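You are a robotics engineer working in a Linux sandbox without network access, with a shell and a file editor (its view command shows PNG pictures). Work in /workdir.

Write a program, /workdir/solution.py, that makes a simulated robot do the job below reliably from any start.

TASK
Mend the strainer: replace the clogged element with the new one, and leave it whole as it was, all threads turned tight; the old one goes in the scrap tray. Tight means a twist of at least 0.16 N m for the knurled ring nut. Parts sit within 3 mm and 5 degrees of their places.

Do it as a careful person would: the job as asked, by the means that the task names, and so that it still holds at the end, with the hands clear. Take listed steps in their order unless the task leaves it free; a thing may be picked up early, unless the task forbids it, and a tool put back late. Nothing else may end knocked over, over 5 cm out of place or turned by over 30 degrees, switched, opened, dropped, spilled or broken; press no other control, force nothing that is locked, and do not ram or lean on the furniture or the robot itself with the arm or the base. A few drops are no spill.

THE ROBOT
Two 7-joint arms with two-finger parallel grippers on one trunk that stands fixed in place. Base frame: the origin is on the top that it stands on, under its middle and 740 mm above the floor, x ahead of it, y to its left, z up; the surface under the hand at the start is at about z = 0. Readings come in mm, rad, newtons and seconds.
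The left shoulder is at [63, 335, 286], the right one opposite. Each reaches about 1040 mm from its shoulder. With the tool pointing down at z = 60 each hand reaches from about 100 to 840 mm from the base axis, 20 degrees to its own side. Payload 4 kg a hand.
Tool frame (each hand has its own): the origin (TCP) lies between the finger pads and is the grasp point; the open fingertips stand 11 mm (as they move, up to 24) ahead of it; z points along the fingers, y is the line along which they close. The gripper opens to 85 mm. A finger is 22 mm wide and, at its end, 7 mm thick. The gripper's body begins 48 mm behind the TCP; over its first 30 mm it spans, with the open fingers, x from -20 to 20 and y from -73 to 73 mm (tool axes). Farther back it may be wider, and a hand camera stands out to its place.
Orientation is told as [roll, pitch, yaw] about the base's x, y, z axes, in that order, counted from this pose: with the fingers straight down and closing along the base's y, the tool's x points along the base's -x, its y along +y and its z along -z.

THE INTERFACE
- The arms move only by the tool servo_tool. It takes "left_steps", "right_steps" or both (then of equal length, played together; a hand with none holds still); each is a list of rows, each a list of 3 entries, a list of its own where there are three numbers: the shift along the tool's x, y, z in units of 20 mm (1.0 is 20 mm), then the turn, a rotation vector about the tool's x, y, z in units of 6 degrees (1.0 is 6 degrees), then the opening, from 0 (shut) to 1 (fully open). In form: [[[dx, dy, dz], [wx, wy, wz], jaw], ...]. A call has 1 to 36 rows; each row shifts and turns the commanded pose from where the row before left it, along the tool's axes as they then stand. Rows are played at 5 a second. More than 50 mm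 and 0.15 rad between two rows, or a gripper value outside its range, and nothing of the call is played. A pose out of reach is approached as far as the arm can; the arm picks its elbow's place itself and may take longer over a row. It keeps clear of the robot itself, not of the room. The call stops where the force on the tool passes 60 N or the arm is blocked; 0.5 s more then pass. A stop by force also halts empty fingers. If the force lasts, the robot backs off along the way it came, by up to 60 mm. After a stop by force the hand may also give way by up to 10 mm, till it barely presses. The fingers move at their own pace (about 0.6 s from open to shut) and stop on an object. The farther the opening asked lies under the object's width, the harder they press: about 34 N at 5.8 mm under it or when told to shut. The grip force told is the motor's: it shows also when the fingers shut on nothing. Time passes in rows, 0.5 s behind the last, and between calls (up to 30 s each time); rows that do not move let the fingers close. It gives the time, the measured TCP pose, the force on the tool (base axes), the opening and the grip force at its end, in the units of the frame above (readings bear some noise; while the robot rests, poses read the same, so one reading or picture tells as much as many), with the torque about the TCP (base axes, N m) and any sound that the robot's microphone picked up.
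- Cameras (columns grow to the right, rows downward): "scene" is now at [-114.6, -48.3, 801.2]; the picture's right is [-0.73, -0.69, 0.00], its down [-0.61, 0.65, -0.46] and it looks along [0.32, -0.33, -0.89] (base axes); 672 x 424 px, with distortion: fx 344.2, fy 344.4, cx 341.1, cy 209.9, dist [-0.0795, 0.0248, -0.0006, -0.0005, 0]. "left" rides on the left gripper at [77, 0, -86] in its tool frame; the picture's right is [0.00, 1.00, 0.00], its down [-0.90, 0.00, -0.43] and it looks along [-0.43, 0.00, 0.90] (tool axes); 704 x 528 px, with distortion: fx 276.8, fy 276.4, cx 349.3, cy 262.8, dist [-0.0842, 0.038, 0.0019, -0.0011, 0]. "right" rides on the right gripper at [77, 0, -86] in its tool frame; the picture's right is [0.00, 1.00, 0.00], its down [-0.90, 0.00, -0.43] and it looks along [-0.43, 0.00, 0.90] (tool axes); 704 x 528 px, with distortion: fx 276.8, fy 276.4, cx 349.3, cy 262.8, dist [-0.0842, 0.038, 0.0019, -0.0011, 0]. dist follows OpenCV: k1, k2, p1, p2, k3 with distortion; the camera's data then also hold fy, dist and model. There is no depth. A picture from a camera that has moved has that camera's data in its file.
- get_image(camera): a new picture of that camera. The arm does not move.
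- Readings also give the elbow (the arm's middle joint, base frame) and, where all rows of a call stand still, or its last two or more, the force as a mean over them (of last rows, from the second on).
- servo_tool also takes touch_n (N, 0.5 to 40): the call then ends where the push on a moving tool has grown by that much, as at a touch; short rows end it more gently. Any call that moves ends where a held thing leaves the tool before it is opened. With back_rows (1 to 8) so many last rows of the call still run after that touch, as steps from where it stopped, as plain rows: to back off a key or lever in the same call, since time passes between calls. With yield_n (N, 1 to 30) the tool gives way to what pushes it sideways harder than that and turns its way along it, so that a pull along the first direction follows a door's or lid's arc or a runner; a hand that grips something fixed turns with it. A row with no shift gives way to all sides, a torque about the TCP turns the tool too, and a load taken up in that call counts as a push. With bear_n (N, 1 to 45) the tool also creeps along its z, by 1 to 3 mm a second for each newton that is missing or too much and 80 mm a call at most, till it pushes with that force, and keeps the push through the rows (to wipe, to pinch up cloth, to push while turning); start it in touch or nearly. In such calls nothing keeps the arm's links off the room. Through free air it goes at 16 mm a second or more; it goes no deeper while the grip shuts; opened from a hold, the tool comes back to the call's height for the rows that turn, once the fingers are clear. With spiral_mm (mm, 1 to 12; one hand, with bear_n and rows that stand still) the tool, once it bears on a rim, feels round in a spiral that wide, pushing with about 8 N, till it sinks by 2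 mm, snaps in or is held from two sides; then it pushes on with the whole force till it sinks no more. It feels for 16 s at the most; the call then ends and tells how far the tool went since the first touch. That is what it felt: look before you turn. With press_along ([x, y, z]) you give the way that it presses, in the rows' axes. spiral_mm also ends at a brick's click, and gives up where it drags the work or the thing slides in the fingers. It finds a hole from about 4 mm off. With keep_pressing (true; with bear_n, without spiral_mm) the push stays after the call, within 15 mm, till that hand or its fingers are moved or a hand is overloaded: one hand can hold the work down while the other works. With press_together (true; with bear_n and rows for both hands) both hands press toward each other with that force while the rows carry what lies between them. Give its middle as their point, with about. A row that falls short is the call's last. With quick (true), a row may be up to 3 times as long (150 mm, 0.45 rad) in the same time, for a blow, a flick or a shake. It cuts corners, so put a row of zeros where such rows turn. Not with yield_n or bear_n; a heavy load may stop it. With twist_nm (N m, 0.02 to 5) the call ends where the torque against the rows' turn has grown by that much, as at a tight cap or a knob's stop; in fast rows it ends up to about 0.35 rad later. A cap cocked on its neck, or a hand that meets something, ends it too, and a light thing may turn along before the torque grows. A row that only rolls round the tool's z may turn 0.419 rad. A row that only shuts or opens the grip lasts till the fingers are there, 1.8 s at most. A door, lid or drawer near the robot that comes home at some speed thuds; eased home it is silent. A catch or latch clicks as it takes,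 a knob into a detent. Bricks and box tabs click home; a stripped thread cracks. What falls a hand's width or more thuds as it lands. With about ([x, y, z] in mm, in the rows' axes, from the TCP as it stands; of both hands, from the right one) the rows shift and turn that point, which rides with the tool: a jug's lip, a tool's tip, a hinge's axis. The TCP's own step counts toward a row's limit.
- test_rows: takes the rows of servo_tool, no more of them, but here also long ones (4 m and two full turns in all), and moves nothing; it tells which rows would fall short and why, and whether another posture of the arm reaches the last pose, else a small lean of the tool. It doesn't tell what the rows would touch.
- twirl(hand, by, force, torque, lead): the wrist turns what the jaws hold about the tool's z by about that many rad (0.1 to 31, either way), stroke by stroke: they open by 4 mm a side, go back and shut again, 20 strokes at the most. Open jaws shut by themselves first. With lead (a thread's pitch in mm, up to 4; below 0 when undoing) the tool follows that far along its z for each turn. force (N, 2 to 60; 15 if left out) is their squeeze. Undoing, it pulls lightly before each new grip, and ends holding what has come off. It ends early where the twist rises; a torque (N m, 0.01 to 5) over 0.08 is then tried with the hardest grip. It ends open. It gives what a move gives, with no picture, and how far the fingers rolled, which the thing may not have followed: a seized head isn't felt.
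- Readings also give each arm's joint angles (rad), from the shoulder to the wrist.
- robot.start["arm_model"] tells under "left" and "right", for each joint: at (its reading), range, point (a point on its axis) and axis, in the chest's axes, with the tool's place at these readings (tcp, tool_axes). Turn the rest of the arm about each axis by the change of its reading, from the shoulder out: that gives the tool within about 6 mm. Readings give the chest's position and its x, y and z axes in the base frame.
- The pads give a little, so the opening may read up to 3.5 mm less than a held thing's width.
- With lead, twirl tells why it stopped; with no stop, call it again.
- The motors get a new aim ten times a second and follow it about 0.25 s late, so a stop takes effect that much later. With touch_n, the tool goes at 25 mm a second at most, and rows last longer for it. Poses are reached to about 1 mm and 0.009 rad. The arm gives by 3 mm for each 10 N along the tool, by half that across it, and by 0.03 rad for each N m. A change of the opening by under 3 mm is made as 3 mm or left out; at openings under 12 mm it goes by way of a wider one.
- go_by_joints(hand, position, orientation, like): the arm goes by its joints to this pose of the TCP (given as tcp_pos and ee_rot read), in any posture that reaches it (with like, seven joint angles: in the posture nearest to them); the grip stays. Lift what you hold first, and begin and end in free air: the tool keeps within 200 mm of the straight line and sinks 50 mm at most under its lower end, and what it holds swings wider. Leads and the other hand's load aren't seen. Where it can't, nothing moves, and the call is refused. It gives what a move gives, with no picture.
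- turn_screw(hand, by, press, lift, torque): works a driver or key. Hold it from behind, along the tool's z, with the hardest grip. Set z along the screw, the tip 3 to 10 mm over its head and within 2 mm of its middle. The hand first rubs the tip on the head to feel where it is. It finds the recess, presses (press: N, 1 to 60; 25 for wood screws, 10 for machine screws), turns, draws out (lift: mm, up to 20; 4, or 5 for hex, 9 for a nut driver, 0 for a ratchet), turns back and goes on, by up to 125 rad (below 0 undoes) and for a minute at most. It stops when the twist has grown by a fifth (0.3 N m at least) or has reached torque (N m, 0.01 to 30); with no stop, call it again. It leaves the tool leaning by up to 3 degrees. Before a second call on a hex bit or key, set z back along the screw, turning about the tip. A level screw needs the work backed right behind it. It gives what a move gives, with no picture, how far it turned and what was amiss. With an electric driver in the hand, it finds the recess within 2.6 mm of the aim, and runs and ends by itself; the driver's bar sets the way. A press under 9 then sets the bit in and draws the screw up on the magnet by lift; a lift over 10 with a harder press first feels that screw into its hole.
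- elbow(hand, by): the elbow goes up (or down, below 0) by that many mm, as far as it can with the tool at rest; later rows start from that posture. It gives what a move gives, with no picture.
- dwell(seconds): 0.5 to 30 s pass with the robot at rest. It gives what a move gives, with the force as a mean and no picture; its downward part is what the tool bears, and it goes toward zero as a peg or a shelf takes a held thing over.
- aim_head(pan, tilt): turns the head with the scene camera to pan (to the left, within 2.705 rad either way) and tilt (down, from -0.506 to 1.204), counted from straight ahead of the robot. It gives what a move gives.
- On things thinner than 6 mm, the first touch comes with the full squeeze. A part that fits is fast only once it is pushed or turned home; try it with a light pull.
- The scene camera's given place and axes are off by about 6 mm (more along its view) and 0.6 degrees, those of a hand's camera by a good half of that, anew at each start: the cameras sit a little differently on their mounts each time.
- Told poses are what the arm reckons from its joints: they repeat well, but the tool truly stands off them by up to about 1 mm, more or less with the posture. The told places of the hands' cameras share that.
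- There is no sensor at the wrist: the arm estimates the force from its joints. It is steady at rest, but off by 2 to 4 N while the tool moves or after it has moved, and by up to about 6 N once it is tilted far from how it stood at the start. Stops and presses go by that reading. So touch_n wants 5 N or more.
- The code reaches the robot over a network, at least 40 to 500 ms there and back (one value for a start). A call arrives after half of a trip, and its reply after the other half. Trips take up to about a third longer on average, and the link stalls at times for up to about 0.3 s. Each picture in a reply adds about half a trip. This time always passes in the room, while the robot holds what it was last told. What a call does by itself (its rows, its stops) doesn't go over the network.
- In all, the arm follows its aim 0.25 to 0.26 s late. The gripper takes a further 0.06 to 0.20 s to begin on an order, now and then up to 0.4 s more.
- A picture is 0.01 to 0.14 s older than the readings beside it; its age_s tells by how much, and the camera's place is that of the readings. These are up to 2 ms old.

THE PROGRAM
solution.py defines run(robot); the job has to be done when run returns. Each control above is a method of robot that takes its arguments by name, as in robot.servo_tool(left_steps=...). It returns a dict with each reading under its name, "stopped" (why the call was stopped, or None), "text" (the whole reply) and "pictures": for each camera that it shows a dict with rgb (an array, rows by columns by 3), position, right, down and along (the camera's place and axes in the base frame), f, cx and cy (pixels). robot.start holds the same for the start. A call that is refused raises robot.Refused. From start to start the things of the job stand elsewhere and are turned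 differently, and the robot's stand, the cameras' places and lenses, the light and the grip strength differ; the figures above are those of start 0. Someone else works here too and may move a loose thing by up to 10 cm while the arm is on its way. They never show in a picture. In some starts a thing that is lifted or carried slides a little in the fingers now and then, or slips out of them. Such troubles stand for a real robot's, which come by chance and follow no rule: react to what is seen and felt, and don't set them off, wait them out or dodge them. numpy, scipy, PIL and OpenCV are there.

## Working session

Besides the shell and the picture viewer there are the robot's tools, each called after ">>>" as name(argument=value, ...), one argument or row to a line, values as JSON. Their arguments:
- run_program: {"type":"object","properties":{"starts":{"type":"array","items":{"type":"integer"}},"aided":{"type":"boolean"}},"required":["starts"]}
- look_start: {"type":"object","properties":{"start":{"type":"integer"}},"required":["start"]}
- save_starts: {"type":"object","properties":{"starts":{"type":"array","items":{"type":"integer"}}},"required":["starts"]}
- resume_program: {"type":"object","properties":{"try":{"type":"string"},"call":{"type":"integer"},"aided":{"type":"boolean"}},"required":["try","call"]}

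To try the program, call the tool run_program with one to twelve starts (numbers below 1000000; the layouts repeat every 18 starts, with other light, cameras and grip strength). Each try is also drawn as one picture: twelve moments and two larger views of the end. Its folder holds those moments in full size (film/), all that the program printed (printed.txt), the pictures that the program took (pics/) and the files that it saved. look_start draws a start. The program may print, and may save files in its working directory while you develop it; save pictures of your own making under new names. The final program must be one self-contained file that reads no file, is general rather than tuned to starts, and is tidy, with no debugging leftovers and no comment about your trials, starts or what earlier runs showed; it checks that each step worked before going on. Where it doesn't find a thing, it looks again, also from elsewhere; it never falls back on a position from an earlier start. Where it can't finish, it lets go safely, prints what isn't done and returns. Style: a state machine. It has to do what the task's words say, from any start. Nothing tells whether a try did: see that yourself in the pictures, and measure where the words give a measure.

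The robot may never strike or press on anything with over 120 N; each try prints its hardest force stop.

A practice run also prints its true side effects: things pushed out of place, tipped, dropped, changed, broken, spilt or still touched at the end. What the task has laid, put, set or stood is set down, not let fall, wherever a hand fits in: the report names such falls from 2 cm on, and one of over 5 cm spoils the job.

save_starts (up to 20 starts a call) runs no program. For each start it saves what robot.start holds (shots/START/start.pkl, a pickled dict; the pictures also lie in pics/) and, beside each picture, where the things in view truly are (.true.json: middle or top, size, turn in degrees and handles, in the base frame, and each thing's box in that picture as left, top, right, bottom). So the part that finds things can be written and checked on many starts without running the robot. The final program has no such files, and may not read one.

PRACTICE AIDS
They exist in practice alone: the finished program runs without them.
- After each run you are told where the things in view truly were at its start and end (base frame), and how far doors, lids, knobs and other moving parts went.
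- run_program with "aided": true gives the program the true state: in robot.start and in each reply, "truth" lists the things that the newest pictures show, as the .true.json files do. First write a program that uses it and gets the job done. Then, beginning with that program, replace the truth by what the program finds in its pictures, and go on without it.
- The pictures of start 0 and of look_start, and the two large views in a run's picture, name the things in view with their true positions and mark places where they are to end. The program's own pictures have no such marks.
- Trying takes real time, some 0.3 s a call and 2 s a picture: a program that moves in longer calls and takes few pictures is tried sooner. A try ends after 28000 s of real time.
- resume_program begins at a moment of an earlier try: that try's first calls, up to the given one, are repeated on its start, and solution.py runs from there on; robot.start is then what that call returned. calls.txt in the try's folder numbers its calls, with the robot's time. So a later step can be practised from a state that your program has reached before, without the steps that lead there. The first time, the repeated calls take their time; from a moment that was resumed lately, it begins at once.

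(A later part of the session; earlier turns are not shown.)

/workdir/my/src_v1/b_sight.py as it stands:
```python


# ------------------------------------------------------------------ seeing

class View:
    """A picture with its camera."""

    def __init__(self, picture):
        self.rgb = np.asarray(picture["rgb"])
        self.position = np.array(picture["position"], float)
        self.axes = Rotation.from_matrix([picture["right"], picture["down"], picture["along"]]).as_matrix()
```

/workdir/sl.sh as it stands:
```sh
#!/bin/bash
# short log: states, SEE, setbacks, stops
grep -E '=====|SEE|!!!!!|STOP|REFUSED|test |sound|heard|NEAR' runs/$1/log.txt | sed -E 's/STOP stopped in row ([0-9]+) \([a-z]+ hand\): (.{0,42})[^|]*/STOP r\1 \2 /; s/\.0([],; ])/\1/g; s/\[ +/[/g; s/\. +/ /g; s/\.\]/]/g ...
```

```bash
cd /workdir && for r in 028_start2 028_start13 028_start3; do echo "### $r"; ./sl.sh $r 170 | grep -vE 'SEE (find|part)' | head -70; done
```

```text
### 028_start2
#0 [0] ===== SURVEY
#0 [0] SEE survey True [0.58, 1, 0.86, 0.6] plate [176.9 -193.4] err [8.9 -8.4] yaw -0.1 leaf [538.1 -117.5] err [7.1 -6.5] yaw -0.3 roll [502 -581.2] err [-6 -0.2] yaw -
#8 [16] SEE survey True [0.88, 0.99, 0.79, 0.6] plate [177.5 -193.4] err [9.5 -8.4] yaw 0 leaf [536.9 -117.5] err [5.9 -6.5] yaw -0.2 roll [504.4 -575.6] err [-3.6 5.4] y
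#9 [16] SEE see_part new element True [0.89] [234.2 -373.8] err [-0.8 6.2] lie None
#9 [16] ===== LOCATE
#31 [60] SEE calibrate None [0.71, 0.59, 0.78, 0.81, 0.59, 0.96, 0.78] plate [167.6 -185.8] err [-0.4 -0.8] yaw 0 leaf [528.6 -111.8] err [-2.4 -0.8] yaw -0.4 roll [506.6
#31 [60] SEE see_part new element False [0.07, 0.06] 
#31 [60] SEE see_part new element False [0.06] 
#31 [60] SEE see_part new element True [0.81] [234.9 -380 ] err [-0.1 0 ] lie None
#31 [60] ===== UNSCREW
#38 [75] SEE sweep [-1 2]
#118 [252] ===== LIFT_DOME
#119 [252] SEE see_part new element True [0.54, 0.46] [236.5 -377 ] err [1.5 3 ] lie None
#132 [278] L as10 22 {'touch_n': 6} [327.7, -265.9, 50.6] [0.002, -0.002, 0.548] F [-1.3, -0.2, 2.6] Tz -0.08 w 43.5 g 26.8 q3 -0.026 STOP r21 the force on the tool chang
#133 [279] L as10 4 {'touch_n': 6} [328.1, -266.7, 50.8] [0.002, -0.002, 0.548] F [-2.1, -1.8, 2.2] Tz -0.06 w 43.5 g 26.8 q3 -0.028 STOP r4 the force on the tool changed
#135 [283] ===== PULL_OLD
#136 [283] SEE see_part new element True [0.72] [235.1 -376.8] err [0.1 3.2] lie None
#136 [283] SEE see_part dome True [0.79] [329.4 -263.8] err [0.4 2.2] lie None
#149 [308] L as16 22 {'touch_n': 6} [186.9, -25.3, 48.1] [0.005, 0, 0.471] F [-0.7, -0.5, 2] Tz -0.04 w 30 g 26.2 q3 -0.058 STOP r20 the force on the tool changed by as m
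#150 [310] L as16 5 {'touch_n': 6} [187, -25.4, 48.1] [0.005, 0.002, 0.471] F [0.2, -0.4, 2.1] Tz -0.03 w 30 g 27.1 q3 -0.059 STOP r2 the force on the tool changed by as 
#156 [316] SEE see_part clogged element True [0.89, 0.52] [187.1 -25.3] err [-0.9 -0.3] lie None
#159 [320] SEE see_part clogged element True [0.77, 0.38] [185.5 -26.2] err [-2.5 -1.2] lie None
#166 [334] SEE elbow left [347, 195, 561.9] -> [278.9, 141, 591.1] [146.5, -65.4, 78.1] [-0.003, 0.7, 0.337] None
#171 [342] SEE tipped {'name': 'clogged element', 'centre': [155, -67, 15], 'size': [30, 30, 54], 'yaw': -75, 'tilt': 90, 'foot_top_z': [-6, 36]}
#172 [342] SEE see_part clogged element True [0.22, 0.22, 1] [151.8 -67.4] err [-3.2 -0.4] lie 0.27612129190338364
#184 [367] SEE calibrate None [0.86, 0.96, 0.81] plate [167.6 -185.8] err [-161.4 80.2] yaw 63 leaf [529.6 -110.2] err [-1.4 0.8] yaw -0.5 roll [506.4 -579.6] err [-1.6 1
#190 [381] SEE see_part new element True [0.91, 0.72] [234.6 -379.1] err [-0.4 0.9] lie None
#193 [385] SEE see_part new element True [0.89, 0.64] [234.1 -379.9] err [-0.9 0.1] lie None
#198 [397] R as67 22 {'touch_n': 6} [228.2, -345.8, 45.3] [-0.002, 0.345, 0.4] F [1.9, 2.2, -1.9] Tz -0.05 w 29.5 g 26.8 q3 0.447 STOP r20 the force on the tool changed b
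#199 [398] R as67 5 {'touch_n': 6} [228.4, -345.8, 45.3] [-0.002, 0.344, 0.4] F [2.1, 1.9, -0.8] Tz -0.04 w 29.5 g 26.7 q3 0.447 STOP r2 the force on the tool changed by 
#212 [418] SEE see_part new element True [0.76, 0.45] [229 -345.7] err [-0 0.3] lie None
#215 [423] SEE see_part new element True [0.67, 0.35] [228.9 -346.2] err [-0.1 -0.2] lie None
#226 [443] SEE tipped {'name': 'new element', 'centre': [198, -382, 15], 'size': [30, 30, 54], 'yaw': 119, 'tilt': 90, 'foot_top_z': [-1, 32]}
#227 [443] SEE see_part new element True [0.17, 0.21, 1] [194.1 -383.2] err [-3.9 -1.2] lie 0.5265957447052043
#227 [443] ===== FIT_NEW
#228 [443] SEE see_part dome True [0.74] [329.7 -265.5] err [0.7 0.5] lie None
#228 [443] SEE see_part clogged element True [0.49, 0.23, 0.83] [150.9 -67.6] err [-4.1 -0.6] lie 0.26586255626275845
#228 [443] SEE see_part new element False [0.28, 0.12, 0.46] 
#234 [456] SEE see_part new element True [0.25, 0.09, 0.98] [192.9 -382.8] err [-5.1 -0.8] lie 0.4906901699630159
#251 [495] SEE elbow left [-19.9, 14, 552.1] -> [103.8, 63.9, 608.9] [319.8, -157.9, 78.3] [0, -0.698, -0.827] None
#252 [500] L as-90 22 {'touch_n': 6} [320.7, -158.4, 31.5] [0, -0.698, -0.827] F [-1.8, 1, -0.1] Tz 0.05 w 30 g 26.5 q3 0.433 STOP r22 the force on the tool changed by as
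#253 [501] L as-90 3 {'touch_n': 6} [320.5, -158.1, 31.5] [0.002, -0.698, -0.827] F [-1.5, 1.6, 1.3] Tz -0.17 w 30 g 26.8 q3 0.435 STOP r3 the force on the tool changed b
#261 [513] SEE see_part new element True [0.95, 0.6] [326.6 -165.5] err [-0.4 -0.5] lie None
#264 [518] SEE see_part new element True [0.96, 0.57] [326.6 -165.4] err [-0.4 -0.4] lie None
#272 [533] L as41 14 {'touch_n': 6} [168, -185.3, 107.9] [-0.003, -0.003, -1.113] F [-1.2, -0.8, 1.7] Tz 0.24 w 29.5 g 26.9 q3 -0.211 STOP r14 the force on the tool chang
#273 [535] L as41 2 {'touch_n': 6} [168, -185.4, 107.9] [-0.003, -0.003, -1.113] F [-0.2, -1.4, 1.5] Tz 0.23 w 29.5 g 26.7 q3 -0.215 STOP r2 the force on the tool changed
#280 [546] L as44 17 {'touch_n': 6} [167.8, -185.8, 140.8] [-0.003, -0.003, -1.113] F [-1.1, 0, 1.8] Tz 0.06 w 0 g 20.6 q3 -0.246 STOP r12 the force on the tool changed b
#281 [548] L as44 7 {'touch_n': 6} [167.9, -185.9, 140.8] [-0.003, -0.003, -1.113] F [-0.7, 0.8, 0.3] Tz 0.05 w 0 g 20.8 q3 -0.25 STOP r3 the force on the tool changed by
#283 [551] SEE feel_top 117.3
#283 [551] ===== FIT_DOME
#284 [551] SEE see_part dome False [0] 
#284 [551] SEE see_part clogged element True [0.46, 0.85] [150.8 -66.4] err [-4.2 0.6] lie 0.2915093953643215
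#289 [557] SEE see_part dome True [0.98] [329 -266.7] err [-0 -0.7] lie None
#292 [561] SEE see_part dome True [0.97] [328.6 -266.7] err [-0.4 -0.7] lie None
#303 [585] L as48 14 {'touch_n': 6} [167.7, -185.5, 109.5] [0.003, -0.002, -1.117] F [-0.5, -0.8, 1.6] Tz 0.02 w 43.5 g 26.7 q3 -0.257 STOP r14 the force on the tool chan
#304 [586] L as48 3 {'touch_n': 6} [167.7, -185.6, 109.4] [0.003, -0.003, -1.117] F [0.4, -0.3, 1.4] Tz -0.02 w 43.5 g 26.6 q3 -0.258 STOP r3 the force on the tool change
#311 [597] L as51 18 {'touch_n': 6} [167.6, -185.9, 145.2] [0.002, 0.002, -1.117] F [-0.5, -1.2, 0.8] Tz -0.02 w 0 g 16.8 q3 -0.293 STOP r12 the force on the tool changed
#312 [599] L as52 9 {'touch_n': 6} [167.4, -185.8, 145.2] [0.002, 0.002, -1.117] F [-1.6, 0.8, 0.5] Tz -0.02 w 0 g 17 q3 -0.297 STOP r3 the force on the tool changed by a
#314 [602] SEE feel_top 121.7
#314 [602] ===== TIGHTEN
#321 [609] SEE sweep [-1.1 2 ]
#387 [777] SEE bears_twist True undone 0.0
#401 [796] SEE bears_twist True undone 0.0
#404 [800] ===== FIND_TRAY
#408 [805] SEE see_tray False [] None
#409 [805] SEE see_tray False [] None
#410 [805] SEE see_tray False [0.33] None
#417 [820] SEE see_tray True [1] [822.5 -283.1] err [-0.5 2.9] yaw 0.3
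#422 [827] SEE see_tray True [0.95] [823.1 -285.9] err [0.1 0.1] yaw 0.5
#423 [827] SEE tray_is_filled False
### 028_start13
#0 [0] ===== SURVEY
#0 [0] SEE survey True [0.66, 0.99, 0.78, 0.64] plate [175.8 -187.6] err [7.8 -2.6] yaw 1.2 leaf [528.1 -112.5] err [1.1 0.5] yaw -0.6 roll [505.8 -580.8] err [-2.2 0.2] 
#8 [16] SEE survey True [0.91, 0.99, 0.8, 0.64] plate [172.4 -183.1] err [4.4 1.9] yaw 0.4 leaf [528.1 -111.9] err [1.1 1.1] yaw -0.5 roll [505.8 -580.3] err [-2.2 0.7] y
#9 [16] SEE see_part new element True [0.8] [276.4 -130.6] err [4.4 4.4] lie None
#9 [16] ===== LOCATE
#30 [54] SEE calibrate None [0.6, 0.6, 0.65, 0.8, 0.56, 0.99, 0.76] plate [168.4 -184.8] err [0.4 0.2] yaw -0.3 leaf [524.1 -113.6] err [-2.9 -0.6] yaw -0.5 roll [501.8 -
#30 [54] SEE see_part new element True [0.9] [272.6 -135.1] err [0.6 -0.1] lie None
#30 [54] ===== UNSCREW
#37 [66] SEE sweep [-0.8 2.2]
#129 [252] ===== LIFT_DOME
#130 [252] SEE see_part new element True [0.74] [269.5 -134.4] err [-2.5 0.6] lie None
#143 [276] L as-2 22 {'touch_n': 6} [248.1, -344.9, 51.1] [0.001, -0.002, 0.64] F [-0.1, 0.2, 1.5] Tz 0.01 w 44 g 24.5 q3 0.087 STOP r20 the force on the tool changed by 
#144 [278] L as-2 5 {'touch_n': 6} [248.3, -345.3, 51.1] [0.001, -0.002, 0.64] F [-0.3, 0.6, 1.9] Tz 0 w 44 g 24.6 q3 0.086 STOP r4 the force on the tool changed by as mu
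#146 [280] ===== PULL_OLD
#147 [280] SEE see_part new element True [0.73] [271.1 -133.5] err [-0.9 1.5] lie None
#147 [280] SEE see_part dome True [0.62] [246.6 -339.7] err [-1.4 5.3] lie None
#160 [306] L as3 22 {'touch_n': 6} [187.9, -24.9, 48.1] [0.001, 0, 0.715] F [-1.4, 0.6, 0.1] Tz 0.05 w 29.4 g 24.9 q3 0.016 STOP r21 the force on the tool changed by as m
#161 [307] L as3 5 {'touch_n': 6} [188, -24.8, 48.1] [0.001, -0.002, 0.715] F [-1.3, 0.2, -0.3] Tz 0.04 w 29.4 g 24.8 q3 0.016 STOP r3 the force on the tool changed by as
#167 [312] SEE see_part clogged element True [0.9, 0.55] [186.7 -25.7] err [-1.3 -0.7] lie None
#170 [317] SEE see_part clogged element True [0.8, 0.48] [185.7 -26.8] err [-2.3 -1.8] lie None
#181 [334] SEE tipped {'name': 'clogged element', 'centre': [154, -63, 15], 'size': [30, 30, 54], 'yaw': -71, 'tilt': 90, 'foot_top_z': [-3, 33]}
#182 [334] SEE see_part clogged element True [0.2, 0.13, 0.97] [151.5 -63.8] err [-2.5 -0.8] lie 0.33167976753332457
#188 [344] SEE see_part new element True [0.84, 0.5] [271 -135.2] err [-1 -0.2] lie None
#191 [348] SEE see_part new element True [0.72, 0.38] [270.1 -136.5] err [-1.9 -1.5] lie None
#198 [359] SEE elbow left [382, 106, 440] -> [355.9, 82.9, 454.2] [310.9, -174.8, 77.7] [0, 0.7, 0.108] None
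#203 [367] SEE tipped {'name': 'new element', 'centre': [320, -173, 15], 'size': [30, 30, 54], 'yaw': -83, 'tilt': 90, 'foot_top_z': [-6, 36]}
#204 [367] SEE see_part new element True [0.17, 0.16, 1] [316.8 -172.4] err [-3.2 0.6] lie 0.13249899293463022
#204 [367] ===== FIT_NEW
#205 [367] SEE see_part dome True [0.56] [249.7 -343.3] err [1.7 1.7] lie None
#205 [367] SEE see_part clogged element True [0.43, 0.15, 0.81] [151.8 -62.8] err [-2.2 0.2] lie 0.3214210318926994
#205 [367] SEE see_part new element False [0.32, 0.11, 0.69] 
#212 [380] SEE see_part new element True [0.16, 0.19, 1] [316.6 -172.4] err [-3.4 0.6] lie 0.14275772857525545
#223 [402] L as-50 22 {'touch_n': 6} [330.7, -230.2, 30.1] [0.001, 0.003, 2.021] F [0.5, 0.1, 0.6] Tz 0.04 w 30.1 g 24.8 q3 0.347 STOP r21 the force on the tool changed b
#224 [404] L as-50 5 {'touch_n': 6} [330.8, -230.2, 30.1] [0.001, 0.005, 2.021] F [0.3, 0.5, 0.2] Tz 0 w 30.1 g 24.4 q3 0.346 STOP r3 the force on the tool changed by as 
#230 [409] SEE see_part new element True [0.23, 0.23, 1] [332.9 -229.7] err [2.9 -2.7] lie 2.018319155482004
#234 [414] SEE see_part new element True [0.17, 0.19, 1] [330.9 -229.7] err [0.9 -2.7] lie 2.017454585088506
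#252 [453] SEE elbow left [360.1, 126, 497.9] -> [290.9, 81.1, 534.1] [341.4, -192.3, 76.7] [-0.007, 1.045, 2.056] None
#253 [458] L as169 22 {'touch_n': 6} [341.5, -192.3, 30.7] [0.007, 1.051, 2.066] F [0.4, -0.2, -0.1] Tz 0.17 w 30.1 g 25.1 q3 -0.576 STOP r21 the force on the tool change
#254 [460] L as169 4 {'touch_n': 6} [341.5, -192.5, 30.7] [0.007, 1.051, 2.066] F [0.7, 0.1, 0.2] Tz 0.12 w 30.1 g 25 q3 -0.581 STOP r3 the force on the tool changed by a
#263 [473] SEE see_part new element True [0.78, 0.49] [349.6 -204.7] err [1.6 -0.7] lie None
#266 [477] SEE see_part new element True [0.67, 0.38] [350.3 -205.8] err [2.3 -1.8] lie None
#274 [492] L as-132 14 {'touch_n': 6} [168.5, -185.5, 108.3] [-0.002, 0.004, 1.779] F [-0.2, -1.7, 1.5] Tz 0.04 w 29.4 g 24.5 q3 0.824 STOP r14 the force on the tool chan
#275 [493] L as-133 3 {'touch_n': 6} [168.4, -185.6, 108.3] [-0.002, 0.002, 1.779] F [-0.2, -0.4, 1.4] Tz 0.03 w 29.4 g 25 q3 0.826 STOP r3 the force on the tool changed 
#282 [503] L as-131 17 {'touch_n': 6} [168.2, -184.5, 141] [-0.002, 0.002, 1.773] F [-0.7, 0.1, 0.3] Tz 0.08 w 0 g 17.4 q3 0.86 STOP r12 the force on the tool changed by 
#283 [504] L as-131 7 {'touch_n': 6} [168.5, -185, 140.7] [-0.002, 0.002, 1.773] F [-1.1, 0.7, 0.9] Tz 0.07 w 0 g 15.1 q3 0.862 STOP r3 the force on the tool changed by a
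#285 [507] SEE feel_top 117.2
#285 [507] ===== FIT_DOME
#286 [507] SEE see_part dome True [0.56] [250.7 -343 ] err [2.7 2 ] lie None
#286 [507] SEE see_part clogged element False [0.4, 0.43] 
#291 [512] SEE see_part dome True [1] [248.7 -345.3] err [0.7 -0.3] lie None
#294 [516] SEE see_part dome True [1] [248.9 -345.7] err [0.9 -0.7] lie None
#300 [526] SEE elbow left [-19, 31.1, 572] -> [10, 50.1, 596] [218.8, -205.9, 205.8] [0, 0.087, 2.192] None
#304 [536] L as-143 14 {'touch_n': 6} [167.9, -184.6, 112.5] [-0.002, -0.002, 1.772] F [-1.2, 0.4, 0.1] Tz 0.09 w 43.7 g 24.8 q3 0.895 STOP r12 the force on the tool chan
#305 [537] L as-143 4 {'touch_n': 6} [168, -184.5, 112.4] [0, 0.002, 1.772] F [-1.3, 0.4, -0.4] Tz 0.1 w 43.7 g 23.7 q3 0.895 STOP r3 the force on the tool changed by as 
#306 [551] L as-143 3 {'bear_n': 8, 'spiral_mm': 4} [168.5, -182.4, 110.9] [0.009, 0.014, 1.798] F [0.1, 0.6, -2] Tz 0.06 w 43.7 g 25.4 q3 0.89 STOP r3 it sank and bears 
#313 [561] L as-141 19 {'touch_n': 6} [167.8, -184.8, 144.8] [-0.002, -0.002, 1.775] F [-0.9, 0.8, -0.4] Tz 0.01 w 0 g 14.5 q3 0.925 STOP r13 the force on the tool change
#314 [563] L as-142 9 {'touch_n': 6} [168, -184.9, 144.8] [-0.002, -0.002, 1.775] F [-0.1, 0.2, -0.2] Tz -0.02 w 0 g 15.2 q3 0.925 STOP r3 the force on the tool changed b
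#316 [565] SEE feel_top 121.3
#316 [565] ===== TIGHTEN
#323 [572] test left hand would fall short: row 2, 3, 4, 5, 6, 7 (row 2: the arm would meet the robot's body; short by 0 mm and 0.401 rad; another posture of the arm reac
#324 [572] test left hand would fall short: row 2, 3, 4, 5, 6, 7 (row 2: the arm would meet the robot's body; short by 0 mm and 0.367 rad; another posture of the arm reac
#325 [572] test left hand would fall short: row 2, 3, 4, 5, 6, 7 (row 2: the arm would meet the robot's body; short by 0 mm and 0.349 rad; another posture of the arm reac
#326 [572] test left hand would fall short: row 2, 3, 4, 5, 6, 7 (row 2: the arm would meet the robot's body; short by 0 mm and 0.314 rad; another posture of the arm reac
#327 [572] test left hand would fall short: row 2, 3, 4, 5, 6, 7 (row 2: the arm would meet the robot's body; short by 0 mm and 0.279 rad; another posture of the arm reac
#328 [572] test left hand would fall short: row 2, 3, 4, 5, 6, 7 (row 2: the arm would meet the robot's body; short by 0 mm and 0.244 rad; another posture of the arm reac
#329 [572] test left hand would fall short: row 2, 3, 4, 5, 6, 7 (row 2: the arm would meet the robot's body; short by 0 mm and 0.227 rad; another posture of the arm reac
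#330 [572] test left hand would fall short: row 2, 3, 4, 5, 6, 7 (row 2: the arm would meet the robot's body; short by 0 mm and 0.209 rad; another posture of the arm reac
#331 [572] test left hand would fall short: row 2, 3, 4, 5, 6, 7 (row 2: the arm would meet the robot's body; short by 0 mm and 0.157 rad; another posture of the arm reac
#332 [572] test left hand would fall short: row 2, 3, 4, 5, 6, 7 (row 2: the arm would meet the robot's body; short by 0 mm and 0.14 rad; another posture of the arm reach
#333 [572] test left hand would fall short: row 2, 3, 4, 5, 6, 7 (row 2: the arm would meet the robot's body; short by 0 mm and 0.105 rad; another posture of the arm reac
### 028_start3
#0 [0] ===== SURVEY
#0 [0] SEE survey True [0.89, 0.91, 0.74, 0.43] plate [199.8 -218.7] err [-4.2 2.3] yaw -0.2 leaf [487.5 -208.1] err [-4.5 -7.1] yaw 0.7 roll [539.1 -620.6] err [-3.9 -4.
#8 [17] SEE survey True [0.98, 0.86, 0.64, 0.53] plate [210.8 -230 ] err [6.8 -9 ] yaw 0.6 leaf [503.1 -205.6] err [11.1 -4.6] yaw 0.1 roll [539.1 -619.7] err [-3.9 -3.7]
#9 [17] SEE see_part new element True [0.89] [323.1 -355.1] err [0.1 -6.1] lie None
#9 [17] ===== LOCATE
#30 [60] SEE calibrate None [0.71, 0.6, 0.79, 0.81, 0.57, 0.73, 0.64] plate [203 -219.9] err [-1 1.1] yaw 0.1 leaf [490.1 -197.4] err [-1.9 3.6] yaw 0.4 roll [545.3 -615.
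#30 [60] SEE see_part new element True [0.97] [321.8 -346.9] err [-1.2 2.1] lie None
#30 [60] ===== UNSCREW
#37 [74] SEE sweep [-0.8 2.3]
#117 [255] ===== LIFT_DOME
#118 [255] SEE see_part new element False [0.05] 
#131 [282] L as1 22 {'touch_n': 6} [203.3, -39.8, 51.1] [0, -0.003, 1.217] F [0.6, 0.8, 0.6] Tz 0.07 w 44 g 25.4 q3 0.03 STOP r20 the force on the tool changed by as much
#132 [283] L as1 5 {'touch_n': 6} [203.1, -39.8, 51.1] [0, -0.003, 1.217] F [0.3, 0.9, -0.2] Tz 0.11 w 44 g 25.3 q3 0.03 STOP r3 the force on the tool changed by as much 
#134 [286] ===== PULL_OLD
#135 [286] SEE see_part new element True [0.77] [324.6 -346.1] err [1.6 2.9] lie None
#135 [286] SEE see_part dome False [0.24] 
#149 [316] L as11 22 {'touch_n': 6} [282.2, 40.2, 48.6] [0.002, 0.005, 1.023] F [1.1, -0.2, 1.6] Tz 0.19 w 30.1 g 25.5 q3 -0.03 STOP r20 the force on the tool changed by 
#150 [317] L as12 5 {'touch_n': 6} [282.4, 39.9, 48.6] [0.002, 0.005, 1.023] F [1.2, -0.4, 1.4] Tz 0.19 w 30.1 g 25.7 q3 -0.031 STOP r3 the force on the tool changed by a
#156 [323] SEE see_part clogged element True [0.89, 0.59] [280.6 39.6] err [-1.4 0.6] lie None
#159 [328] SEE see_part clogged element True [0.91, 0.52] [280.6 40.1] err [-1.4 1.1] lie None
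#167 [348] SEE elbow left [-55.9, 60.9, 589] -> [91.3, 110, 643] [286.1, 64.9, 78] [0, 0.513, -2.819] None
#173 [359] SEE tipped {'name': 'clogged element', 'centre': [312, 39, 15], 'size': [30, 30, 54], 'yaw': 85, 'tilt': 90, 'foot_top_z': [-4, 34]}
#174 [359] SEE see_part clogged element True [0.19, 0.18, 1] [313.5 39.1] err [1.5 0.1] lie -0.08719925294531458
#186 [384] SEE calibrate None [0.78, 0.74, 0.67] plate [203 -219.9] err [-1 -179.9] yaw 64.1 leaf [490.1 -197.4] err [-1.9 3.6] yaw 0.4 roll [545.1 -616.2] err [2.1 -0.2]
#191 [396] SEE see_part new element True [0.77, 0.47] [321.9 -347.8] err [-1.1 1.2] lie None
#194 [402] SEE see_part new element True [0.73, 0.38] [320.8 -348.2] err [-2.2 0.8] lie None
#199 [414] R as74 22 {'touch_n': 6} [322.6, -319.7, 45.6] [-0.002, -0.002, 0.771] F [1.6, -1.2, 0.4] Tz 0.18 w 29.6 g 26.1 q3 0.527 STOP r20 the force on the tool changed
#200 [415] R as73 5 {'touch_n': 6} [322.6, -319.5, 45.6] [-0.002, -0.002, 0.771] F [1.1, 0, 0.6] Tz 0.08 w 29.6 g 25.6 q3 0.527 STOP r2 the force on the tool changed by a
#213 [438] SEE see_part new element True [0.82, 0.47] [321.8 -319.5] err [-1.2 -0.5] lie None
#216 [444] SEE see_part new element True [0.73, 0.37] [321.5 -319.1] err [-1.5 -0.1] lie None
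#227 [465] SEE tipped {'name': 'new element', 'centre': [315, -315, 15], 'size': [30, 30, 54], 'yaw': -118, 'tilt': 90, 'foot_top_z': [-6, 36]}
#228 [465] SEE see_part new element True [0.15, 0.15, 1] [316.6 -315.1] err [1.6 -0.1] lie 2.640643747986152
#228 [465] ===== FIT_NEW
#229 [465] SEE see_part dome True [0.77] [202.5 -37.5] err [-1.5 2.5] lie None
#229 [465] SEE see_part clogged element False [0.24, 0.23] 
#229 [465] SEE see_part new element False [0.04, 0.02] 
#235 [478] SEE see_part new element True [0.16, 0.15, 1] [315.9 -315.8] err [0.9 -0.8] lie 2.6919374261892783
#245 [500] L as59 22 {'touch_n': 6} [325.1, -305, 29.9] [-0.002, 0, 1.967] F [0, 0.4, 0.3] Tz 0.21 w 29.6 g 25.7 q3 -0.468 STOP r20 the force on the tool changed by as mu
#246 [501] L as59 4 {'touch_n': 6} [325, -304.9, 29.9] [-0.002, 0, 1.967] F [0.1, 0.5, 0.6] Tz 0.21 w 29.6 g 26.1 q3 -0.466 STOP r3 the force on the tool changed by as mu
#252 [509] SEE see_part new element True [0.23, 0.23, 1] [324.9 -305.7] err [0.9 -2.7] lie 1.9824135807398156
#256 [514] SEE see_part new element True [0.22, 0.22, 1] [325.1 -305.2] err [1.1 -2.2] lie 1.977284212919503
#264 [532] L as57 22 {'touch_n': 6} [325.3, -304.8, 28.5] [0.003, 0, 1.965] F [2.1, 0.3, 1.1] Tz 0.14 w 29.1 g 25.3 q3 -0.449 STOP r22 the force on the tool changed by as
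#265 [534] L as57 4 {'touch_n': 6} [325.2, -305, 28.5] [0.003, 0, 1.965] F [2, -0.3, 0.5] Tz 0.12 w 29.1 g 26.3 q3 -0.449 STOP r3 the force on the tool changed by as much
#271 [540] SEE see_part new element True [0.24, 0.24, 1] [323.8 -306.2] err [-1.2 -2.2] lie 1.977284212919503
#275 [545] SEE see_part new element True [0.21, 0.19, 1] [324.9 -305.6] err [-0.1 -1.6] lie 1.9875429485601284
#292 [585] L as-9 23 {'touch_n': 6} [192.3, -357, 35.5] [-0.003, -0.696, -2.85] F [-0.2, -0.4, 1.2] Tz 0.14 w 29.6 g 25.9 q3 0.166 STOP r22 the force on the tool changed 
#293 [587] L as-9 5 {'touch_n': 6} [192.6, -356.9, 35.4] [-0.002, -0.7, -2.854] F [-0.7, 0.4, 0.8] Tz 0.14 w 29.6 g 25.7 q3 0.161 STOP r4 the force on the tool changed by
#301 [599] SEE see_part new element True [0.89, 0.48] [182.5 -359.6] err [-0.5 0.4] lie None
#304 [604] SEE see_part new element True [0.9, 0.47] [182.6 -359.9] err [-0.4 0.1] lie None
#312 [620] L as-78 14 {'touch_n': 6} [203, -220, 108.6] [0.004, 0, -2.775] F [1.8, -0.8, 1.8] Tz 0.33 w 29.1 g 25.9 q3 0.522 STOP r14 the force on the tool changed by as 
#313 [621] L as-78 3 {'touch_n': 6} [203, -220.1, 108.6] [0.002, 0, -2.775] F [2.1, -0.7, 1.5] Tz 0.3 w 29.1 g 25.7 q3 0.52 STOP r3 the force on the tool changed by as mu
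#320 [633] L as-74 17 {'touch_n': 6} [202.7, -219.5, 140.6] [0.002, 0, -2.775] F [2.1, -0.1, 0.5] Tz 0.29 w 0 g 20.6 q3 0.524 STOP r13 the force on the tool changed by as
#321 [635] L as-75 7 {'touch_n': 6} [203, -220.4, 140.6] [0.002, 0, -2.775] F [1.9, -0.1, -0.2] Tz 0.07 w 0 g 21.2 q3 0.522 STOP r3 the force on the tool changed by as mu
#323 [638] SEE feel_top 117.1
#323 [638] ===== FIT_DOME
#324 [638] SEE see_part clogged element False [0.07] 
#324 [638] SEE see_part dome True [0.76] [203 -37.4] err [-1 2.6] lie None
#331 [649] SEE see_part dome True [0.91] [202.9 -40.1] err [-1.1 -0.1] lie None
#334 [654] SEE see_part dome True [0.87] [203 -40.1] err [-1 -0.1] lie None
#343 [676] L as-69 14 {'touch_n': 6} [203.5, -220.2, 108.8] [-0.003, 0.002, -2.771] F [0.3, -0.1, 0.3] Tz 0.18 w 43.5 g 25.5 q3 0.468 STOP r14 the force on the tool chang
#344 [677] L as-69 3 {'touch_n': 6} [203.9, -220.9, 108.7] [-0.003, 0.002, -2.771] F [0.3, -0.3, 0.4] Tz 0.15 w 43.5 g 25.2 q3 0.466 STOP r3 the force on the tool changed
#351 [690] L as-65 18 {'touch_n': 6} [203.4, -220.2, 144.5] [-0.003, 0.002, -2.771] F [0.7, 0.4, 0.5] Tz 0.17 w 0 g 15.9 q3 0.471 STOP r12 the force on the tool changed b
#352 [691] L as-66 9 {'touch_n': 6} [203.5, -220.1, 144.5] [0, 0.002, -2.77] F [0.9, -0.4, -0.2] Tz 0.15 w 0 g 16.3 q3 0.469 STOP r3 the force on the tool changed by as m
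#354 [694] SEE feel_top 121.0
#354 [694] ===== TIGHTEN
#361 [702] SEE sweep [0.6 3.7]
#412 [840] L as-6 15 {'twist_nm': 0.3} [202.9, -219.6, 77.8] [-0.005, -0.007, 2.187] F [2.9, -1.1, 1.1] Tz -0.15 w 57.9 g 17.2 q3 0.075 STOP r9 the torque grew by the amo
#427 [860] SEE bears_twist True undone 1.5
#441 [880] SEE bears_twist True undone 1.5
#444 [887] ===== FIND_TRAY
```

```bash
cd /workdir && ls runs | wc -l; grep -il crack runs/*/log.txt runs/*/calls.txt 2>/dev/null | head; grep -hoE "(sound|heard)[^|]{0,60}" runs/*/log.txt | sort | uniq -c | sort -rn | head; ls runs/028_start2; cat src/z_aid.py | head -90; awk 'length>120{print FILENAME": "FNR": "length}' src/[a-e]_*.py
```

```text
74
      1 heard: thud'] 
calls.txt
film
film.png
log.txt
pics
printed.txt
solution.py
views.pkl


# ---- development only: a log
import json, pickle, time, traceback
np.set_printoptions(precision=1, suppress=True, linewidth=170)
NAMES = {NEW: 'new element', OLD: 'clogged element', DOME: 'knurled ring nut'}
class Log:
    def __init__(s, robot):
        s.job = None; s.r = robot; s.start = robot.start; s.Refused = robot.Refused; s.n = 0; s.clock = 0; s.truth = {}; s.now = {}; s.last = robot.start; s.f = open('log.txt', 'w'); s.views = []
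        for t in robot.start.get('truth', []): s.truth[t['name']] = t
    def say(s, *a):
        print(f'#{s.n} [{s.clock:.0f}]', *a, file=s.f, flush=True)
    def __getattr__(s, name):
        def call(**kw):
            s.n += 1
            try: r = getattr(s.r, name)(**kw)
            except s.Refused as e:
                s.say(name, 'REFUSED', e); raise
            s.clock = r.get('clock', s.clock)
            for t in r.get('truth', []): s.truth[t['name']] = t
            tr = '; '.join(f"{t['name'][:3]} {np.array(t['centre'])} y{t['yaw']:.0f} t{t['tilt']}" for t in r.get('truth', []) if t['name'][:3] in ('new', 'cle', 'knu', 'clo'))
            if name == 'servo_tool':
                s.last = r
                h = 'left' if 'left_steps' in kw else 'right'; rows = kw[h + '_steps']
                o = {k: v for k, v in kw.items() if 'steps' not in k}
                gap = ''
                if s.job:
                    arm = getattr(s.job, h); el = np.array(r[h + '_elbow']); ax = Rotation.from_euler("xyz", r[h + '_ee_rot']).as_matrix() * [-1, 1, -1]
                    wr = np.array(r[h + '_tcp_pos']) - HAND_LENGTH * ax[:, 2]
                    P = np.vstack([np.linspace([*arm.base, SHOULDER_Z], el, 9), np.linspace(el, wr, 9)])
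                    g = {k: f(P).min() - 48 for k, f in s.job.bench.solids.items() if k in ('leaflet', 'roll', 'wall')}
                    gap = ' '.join(f'NEAR {k} {v:.0f}' for k, v in g.items() if v < 30) + f' as{to_local(el, [*arm.base, arm.bearing(wr)])[1]:.0f}'
                s.say(h[0].upper() + gap, len(rows), o or '', r[h + '_tcp_pos'], r[h + '_ee_rot'], 'F', r[h + '_wrist_force'], 'Tz', r[h + '_ft_torque'][2], 'w', r[h + '_grip_width'], 'g', r[h + '_grasp_force'], 'q3', r[h + '_joint angles'][2], 'STOP ' + r['stopped'][:110] if r['stopped'] else '', [l for l in r['text'].split('\n') if 'sound' in l.lower() or 'heard' in l.lower() or 'since' in l] or '', '|', tr if tr != s.now.get('tr') else ''); s.now['tr'] = tr
            elif name == 'test_rows':
                if 'every row is in reach' not in r['text']: s.say('test', r['text'][:200].replace('\n', ' '))
            elif name == 'get_image':
                s.say('pic', kw['camera'], '|', tr if tr != s.now.get('tr') else ''); s.now['tr'] = tr
                s.views.append(dict(n=s.n, camera=kw['camera'], truth=r.get('truth'), known=dict(s.truth), state={k: v for k, v in s.last.items() if k not in ('pictures', 'truth', 'text')}))
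                pickle.dump(s.views, open('views.pkl', 'wb'))
            elif name == 'elbow': h = kw['hand']; s.say('SEE elbow', h, s.last[h + '_elbow'], '->', r[h + '_elbow'], r[h + '_tcp_pos'], r[h + '_ee_rot'], r['stopped'])
            else: s.say(name, kw)
            return r
        return call
def _spy(cls, name, show):
    f = getattr(cls, name)
    def g(self, *a, **k):
        r = f(self, *a, **k); LOG.say('SEE', name, show(self, r, *a)); return r
    setattr(cls, name, g)
def _off(place, name):
    t = LOG.truth.get(name)
    if place is None or t is None: return place
    return f"{np.array(place[:2])} err {np.array(place[:2]) - (t.get('centre') or t['top'])[:2]}" + (f" yaw {(math.degrees(place[2]) - t['yaw'] + 90) % 180 - 90:.1f}" if len(place) > 2 else '')
_fit = Outline.fit
MATCH = []
def _fit2(self, *a, **k):
    r = _fit(self, *a, **k); MATCH.append(round(float(r[1]), 2)); return r
Outline.fit = _fit2
def _m():
    m = MATCH[:]; MATCH.clear(); return m
_fixed = lambda s, r, *a: f"{r} {_m()} plate {_off(s.plate, 'knurled ring nut')} leaf {_off(s.leaflet, 'strainer leaflet')} roll {_off(s.roll, 'shop paper roll')} {s.offsets[a[0]] if a else s.offsets['left']}"
_spy(Scout, 'survey', _fixed); _spy(Scout, 'calibrate', _fixed)
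_spy(Scout, 'see_tray', lambda s, r, *a: f"{r} {_m()} {_off(s.tray, 'scrap')}")
_spy(Scout, 'tray_is_filled', lambda s, r, *a: r)
_spy(Scout, 'see_part', lambda s, r, *a: f"{a[0].label} {r} {_m()} " + (f"{_off(s.places[a[0]].xy, NAMES[a[0]])} lie {s.places[a[0]].lie}" if r else ''))
_spy(Job, 'feel_top', lambda s, r: round(r, 1)); _spy(Job, 'bears_twist', lambda s, r, *y: f'{r} undone {s.undone:.1f}')
_spy(Arm, 'sweep', lambda s, r: np.array(r))
for _s in State:
    def _wrap(f, name):
        def g(self):
            t = time.process_time(); LOG.say('=====', name)
            try: return f(self)
            except Exception as e: LOG.say('!!!!!', repr(e)); raise
            finally: LOG.say('----- cpu', round(time.process_time() - t, 1))
        return g
    if _s is not State.DONE: setattr(Job, _s.name.lower(), _wrap(getattr(Job, _s.name.lower()), _s.name))
def run(robot):
    global LOG
    LOG = Log(robot)
    LOG.job = Job(LOG); LOG.job.run()
    import resource; LOG.say('SEE memory MB', resource.getrusage(resource.RUSAGE_SELF).ru_maxrss // 1024)
src/c_motion.py: 230: 121
src/d_eyes.py: 92: 122
src/d_eyes.py: 148: 127
src/e_job.py: 208: 130
src/e_job.py: 267: 130
src/e_job.py: 372: 122
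```

View /workdir/runs/028_start13/film.png

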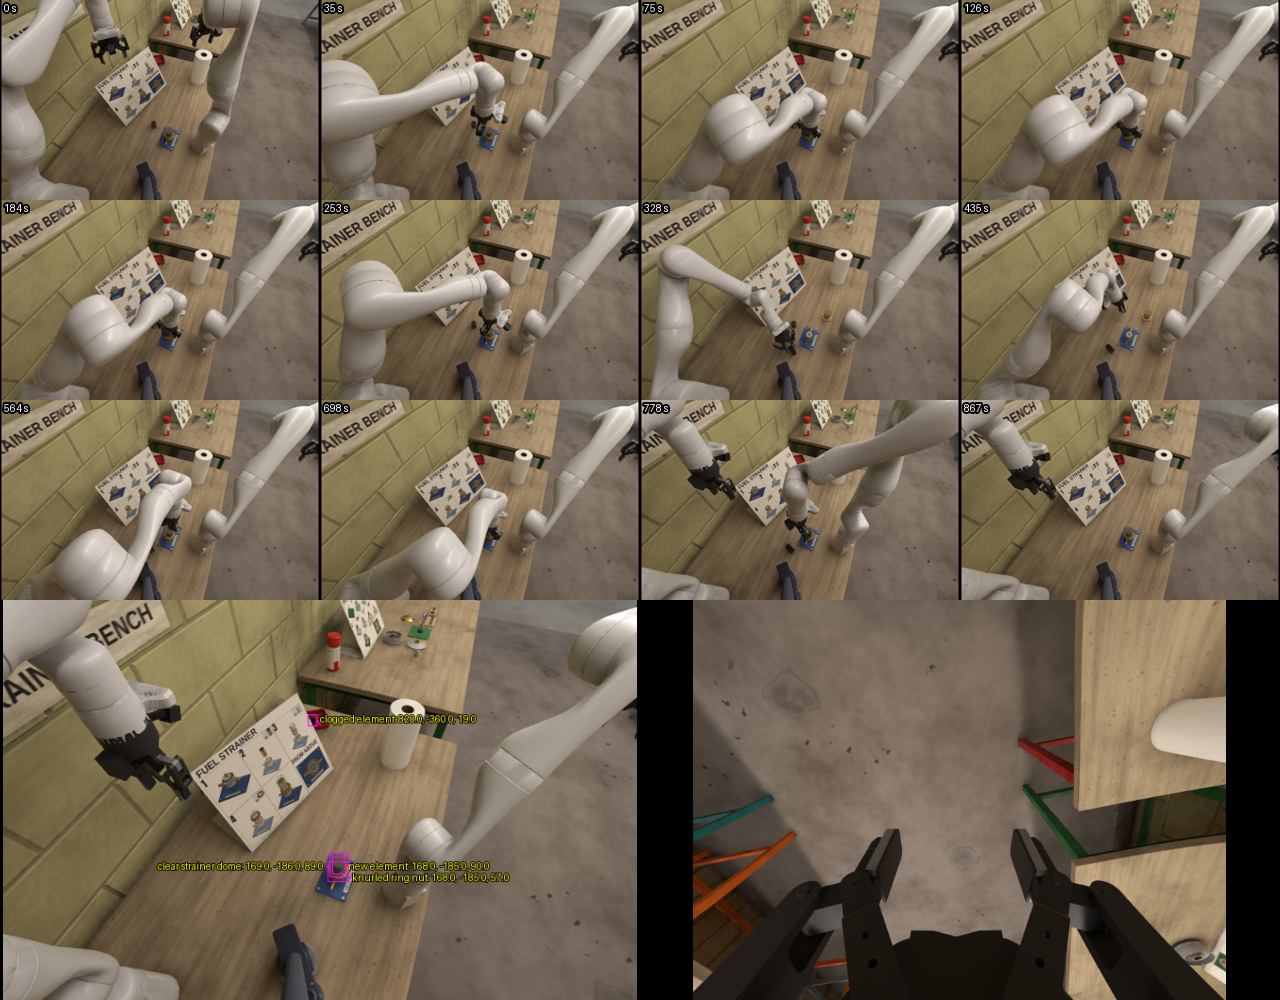

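```bash
cd /workdir && cat ed.py && rm -rf src_bak_028 && cp -r src src_bak_028 && for r in $(ls -d runs/02[4-8]*); do echo -n "$(basename $r): "; grep -oE "cle \[[^]]*\] y-?[0-9]+ t[0-9.]+" $r/log.txt | tail -1; done 2>/dev/null | head -40
```

```text
def sub(p,a,b):
    s=open(p).read(); assert s.count(a)>=1,(p,a); open(p,'w').write(s.replace(a,b))
def cut(p,a,b,new):
    s=open(p).read(); i=s.index(a); j=s.index(b,i) if b else len(s); open(p,'w').write(s[:i]+new+s[j:])
A,B,C,D,J,Z='src/a_head.py','src/b_sight.py','src/c_motion.py','src/d_eyes.py','src/e_job.py','src/z_aid.py'
024_start17: cle [  62. -221.   89.] y125 t0
024_start19: cle [ 169. -186.   89.] y-42 t0
024_start20: cle [ 168. -186.   89.] y-48 t0
024_start21: cle [ 203. -221.   89.] y-67 t0
024_start24: cle [ 133. -221.   89.] y-45 t0
024_start26: cle [  98. -115.   89.] y-57 t0
024_start27: cle [ 169. -256.   89.] y-50 t0
024_start28: cle [  62. -150.   89.] y-42 t0
024_start29: cle [  98. -186.   89.] y-45 t0
024_start30: cle [ 239. -256.   89.] y-46 t0
024_start34: cle [ 204. -221.   89.] y-46 t0
024_start53: cle [  62. -221.   89.] y114 t0
025_start17: 026_start17: cle [  62. -221.   89.] y-74 t0
026_start26: cle [  97. -115.   89.] y-46 t0
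026_start28: cle [  62. -150.   89.] y-52 t0
027_start1: cle [ 169. -185.   89.] y-45 t0
027_start13: cle [ 248. -345.   32.] y-41 t0
027_start2: cle [ 169. -186.   89.] y-45 t0
027_start3: cle [ 203. -221.   89.] y-36 t0
028_start13: cle [ 169. -186.   89.] y-41 t0
028_start2: cle [ 168. -186.   89.] y-42 t0
028_start3: cle [ 204. -221.   89.] y-46 t0
```

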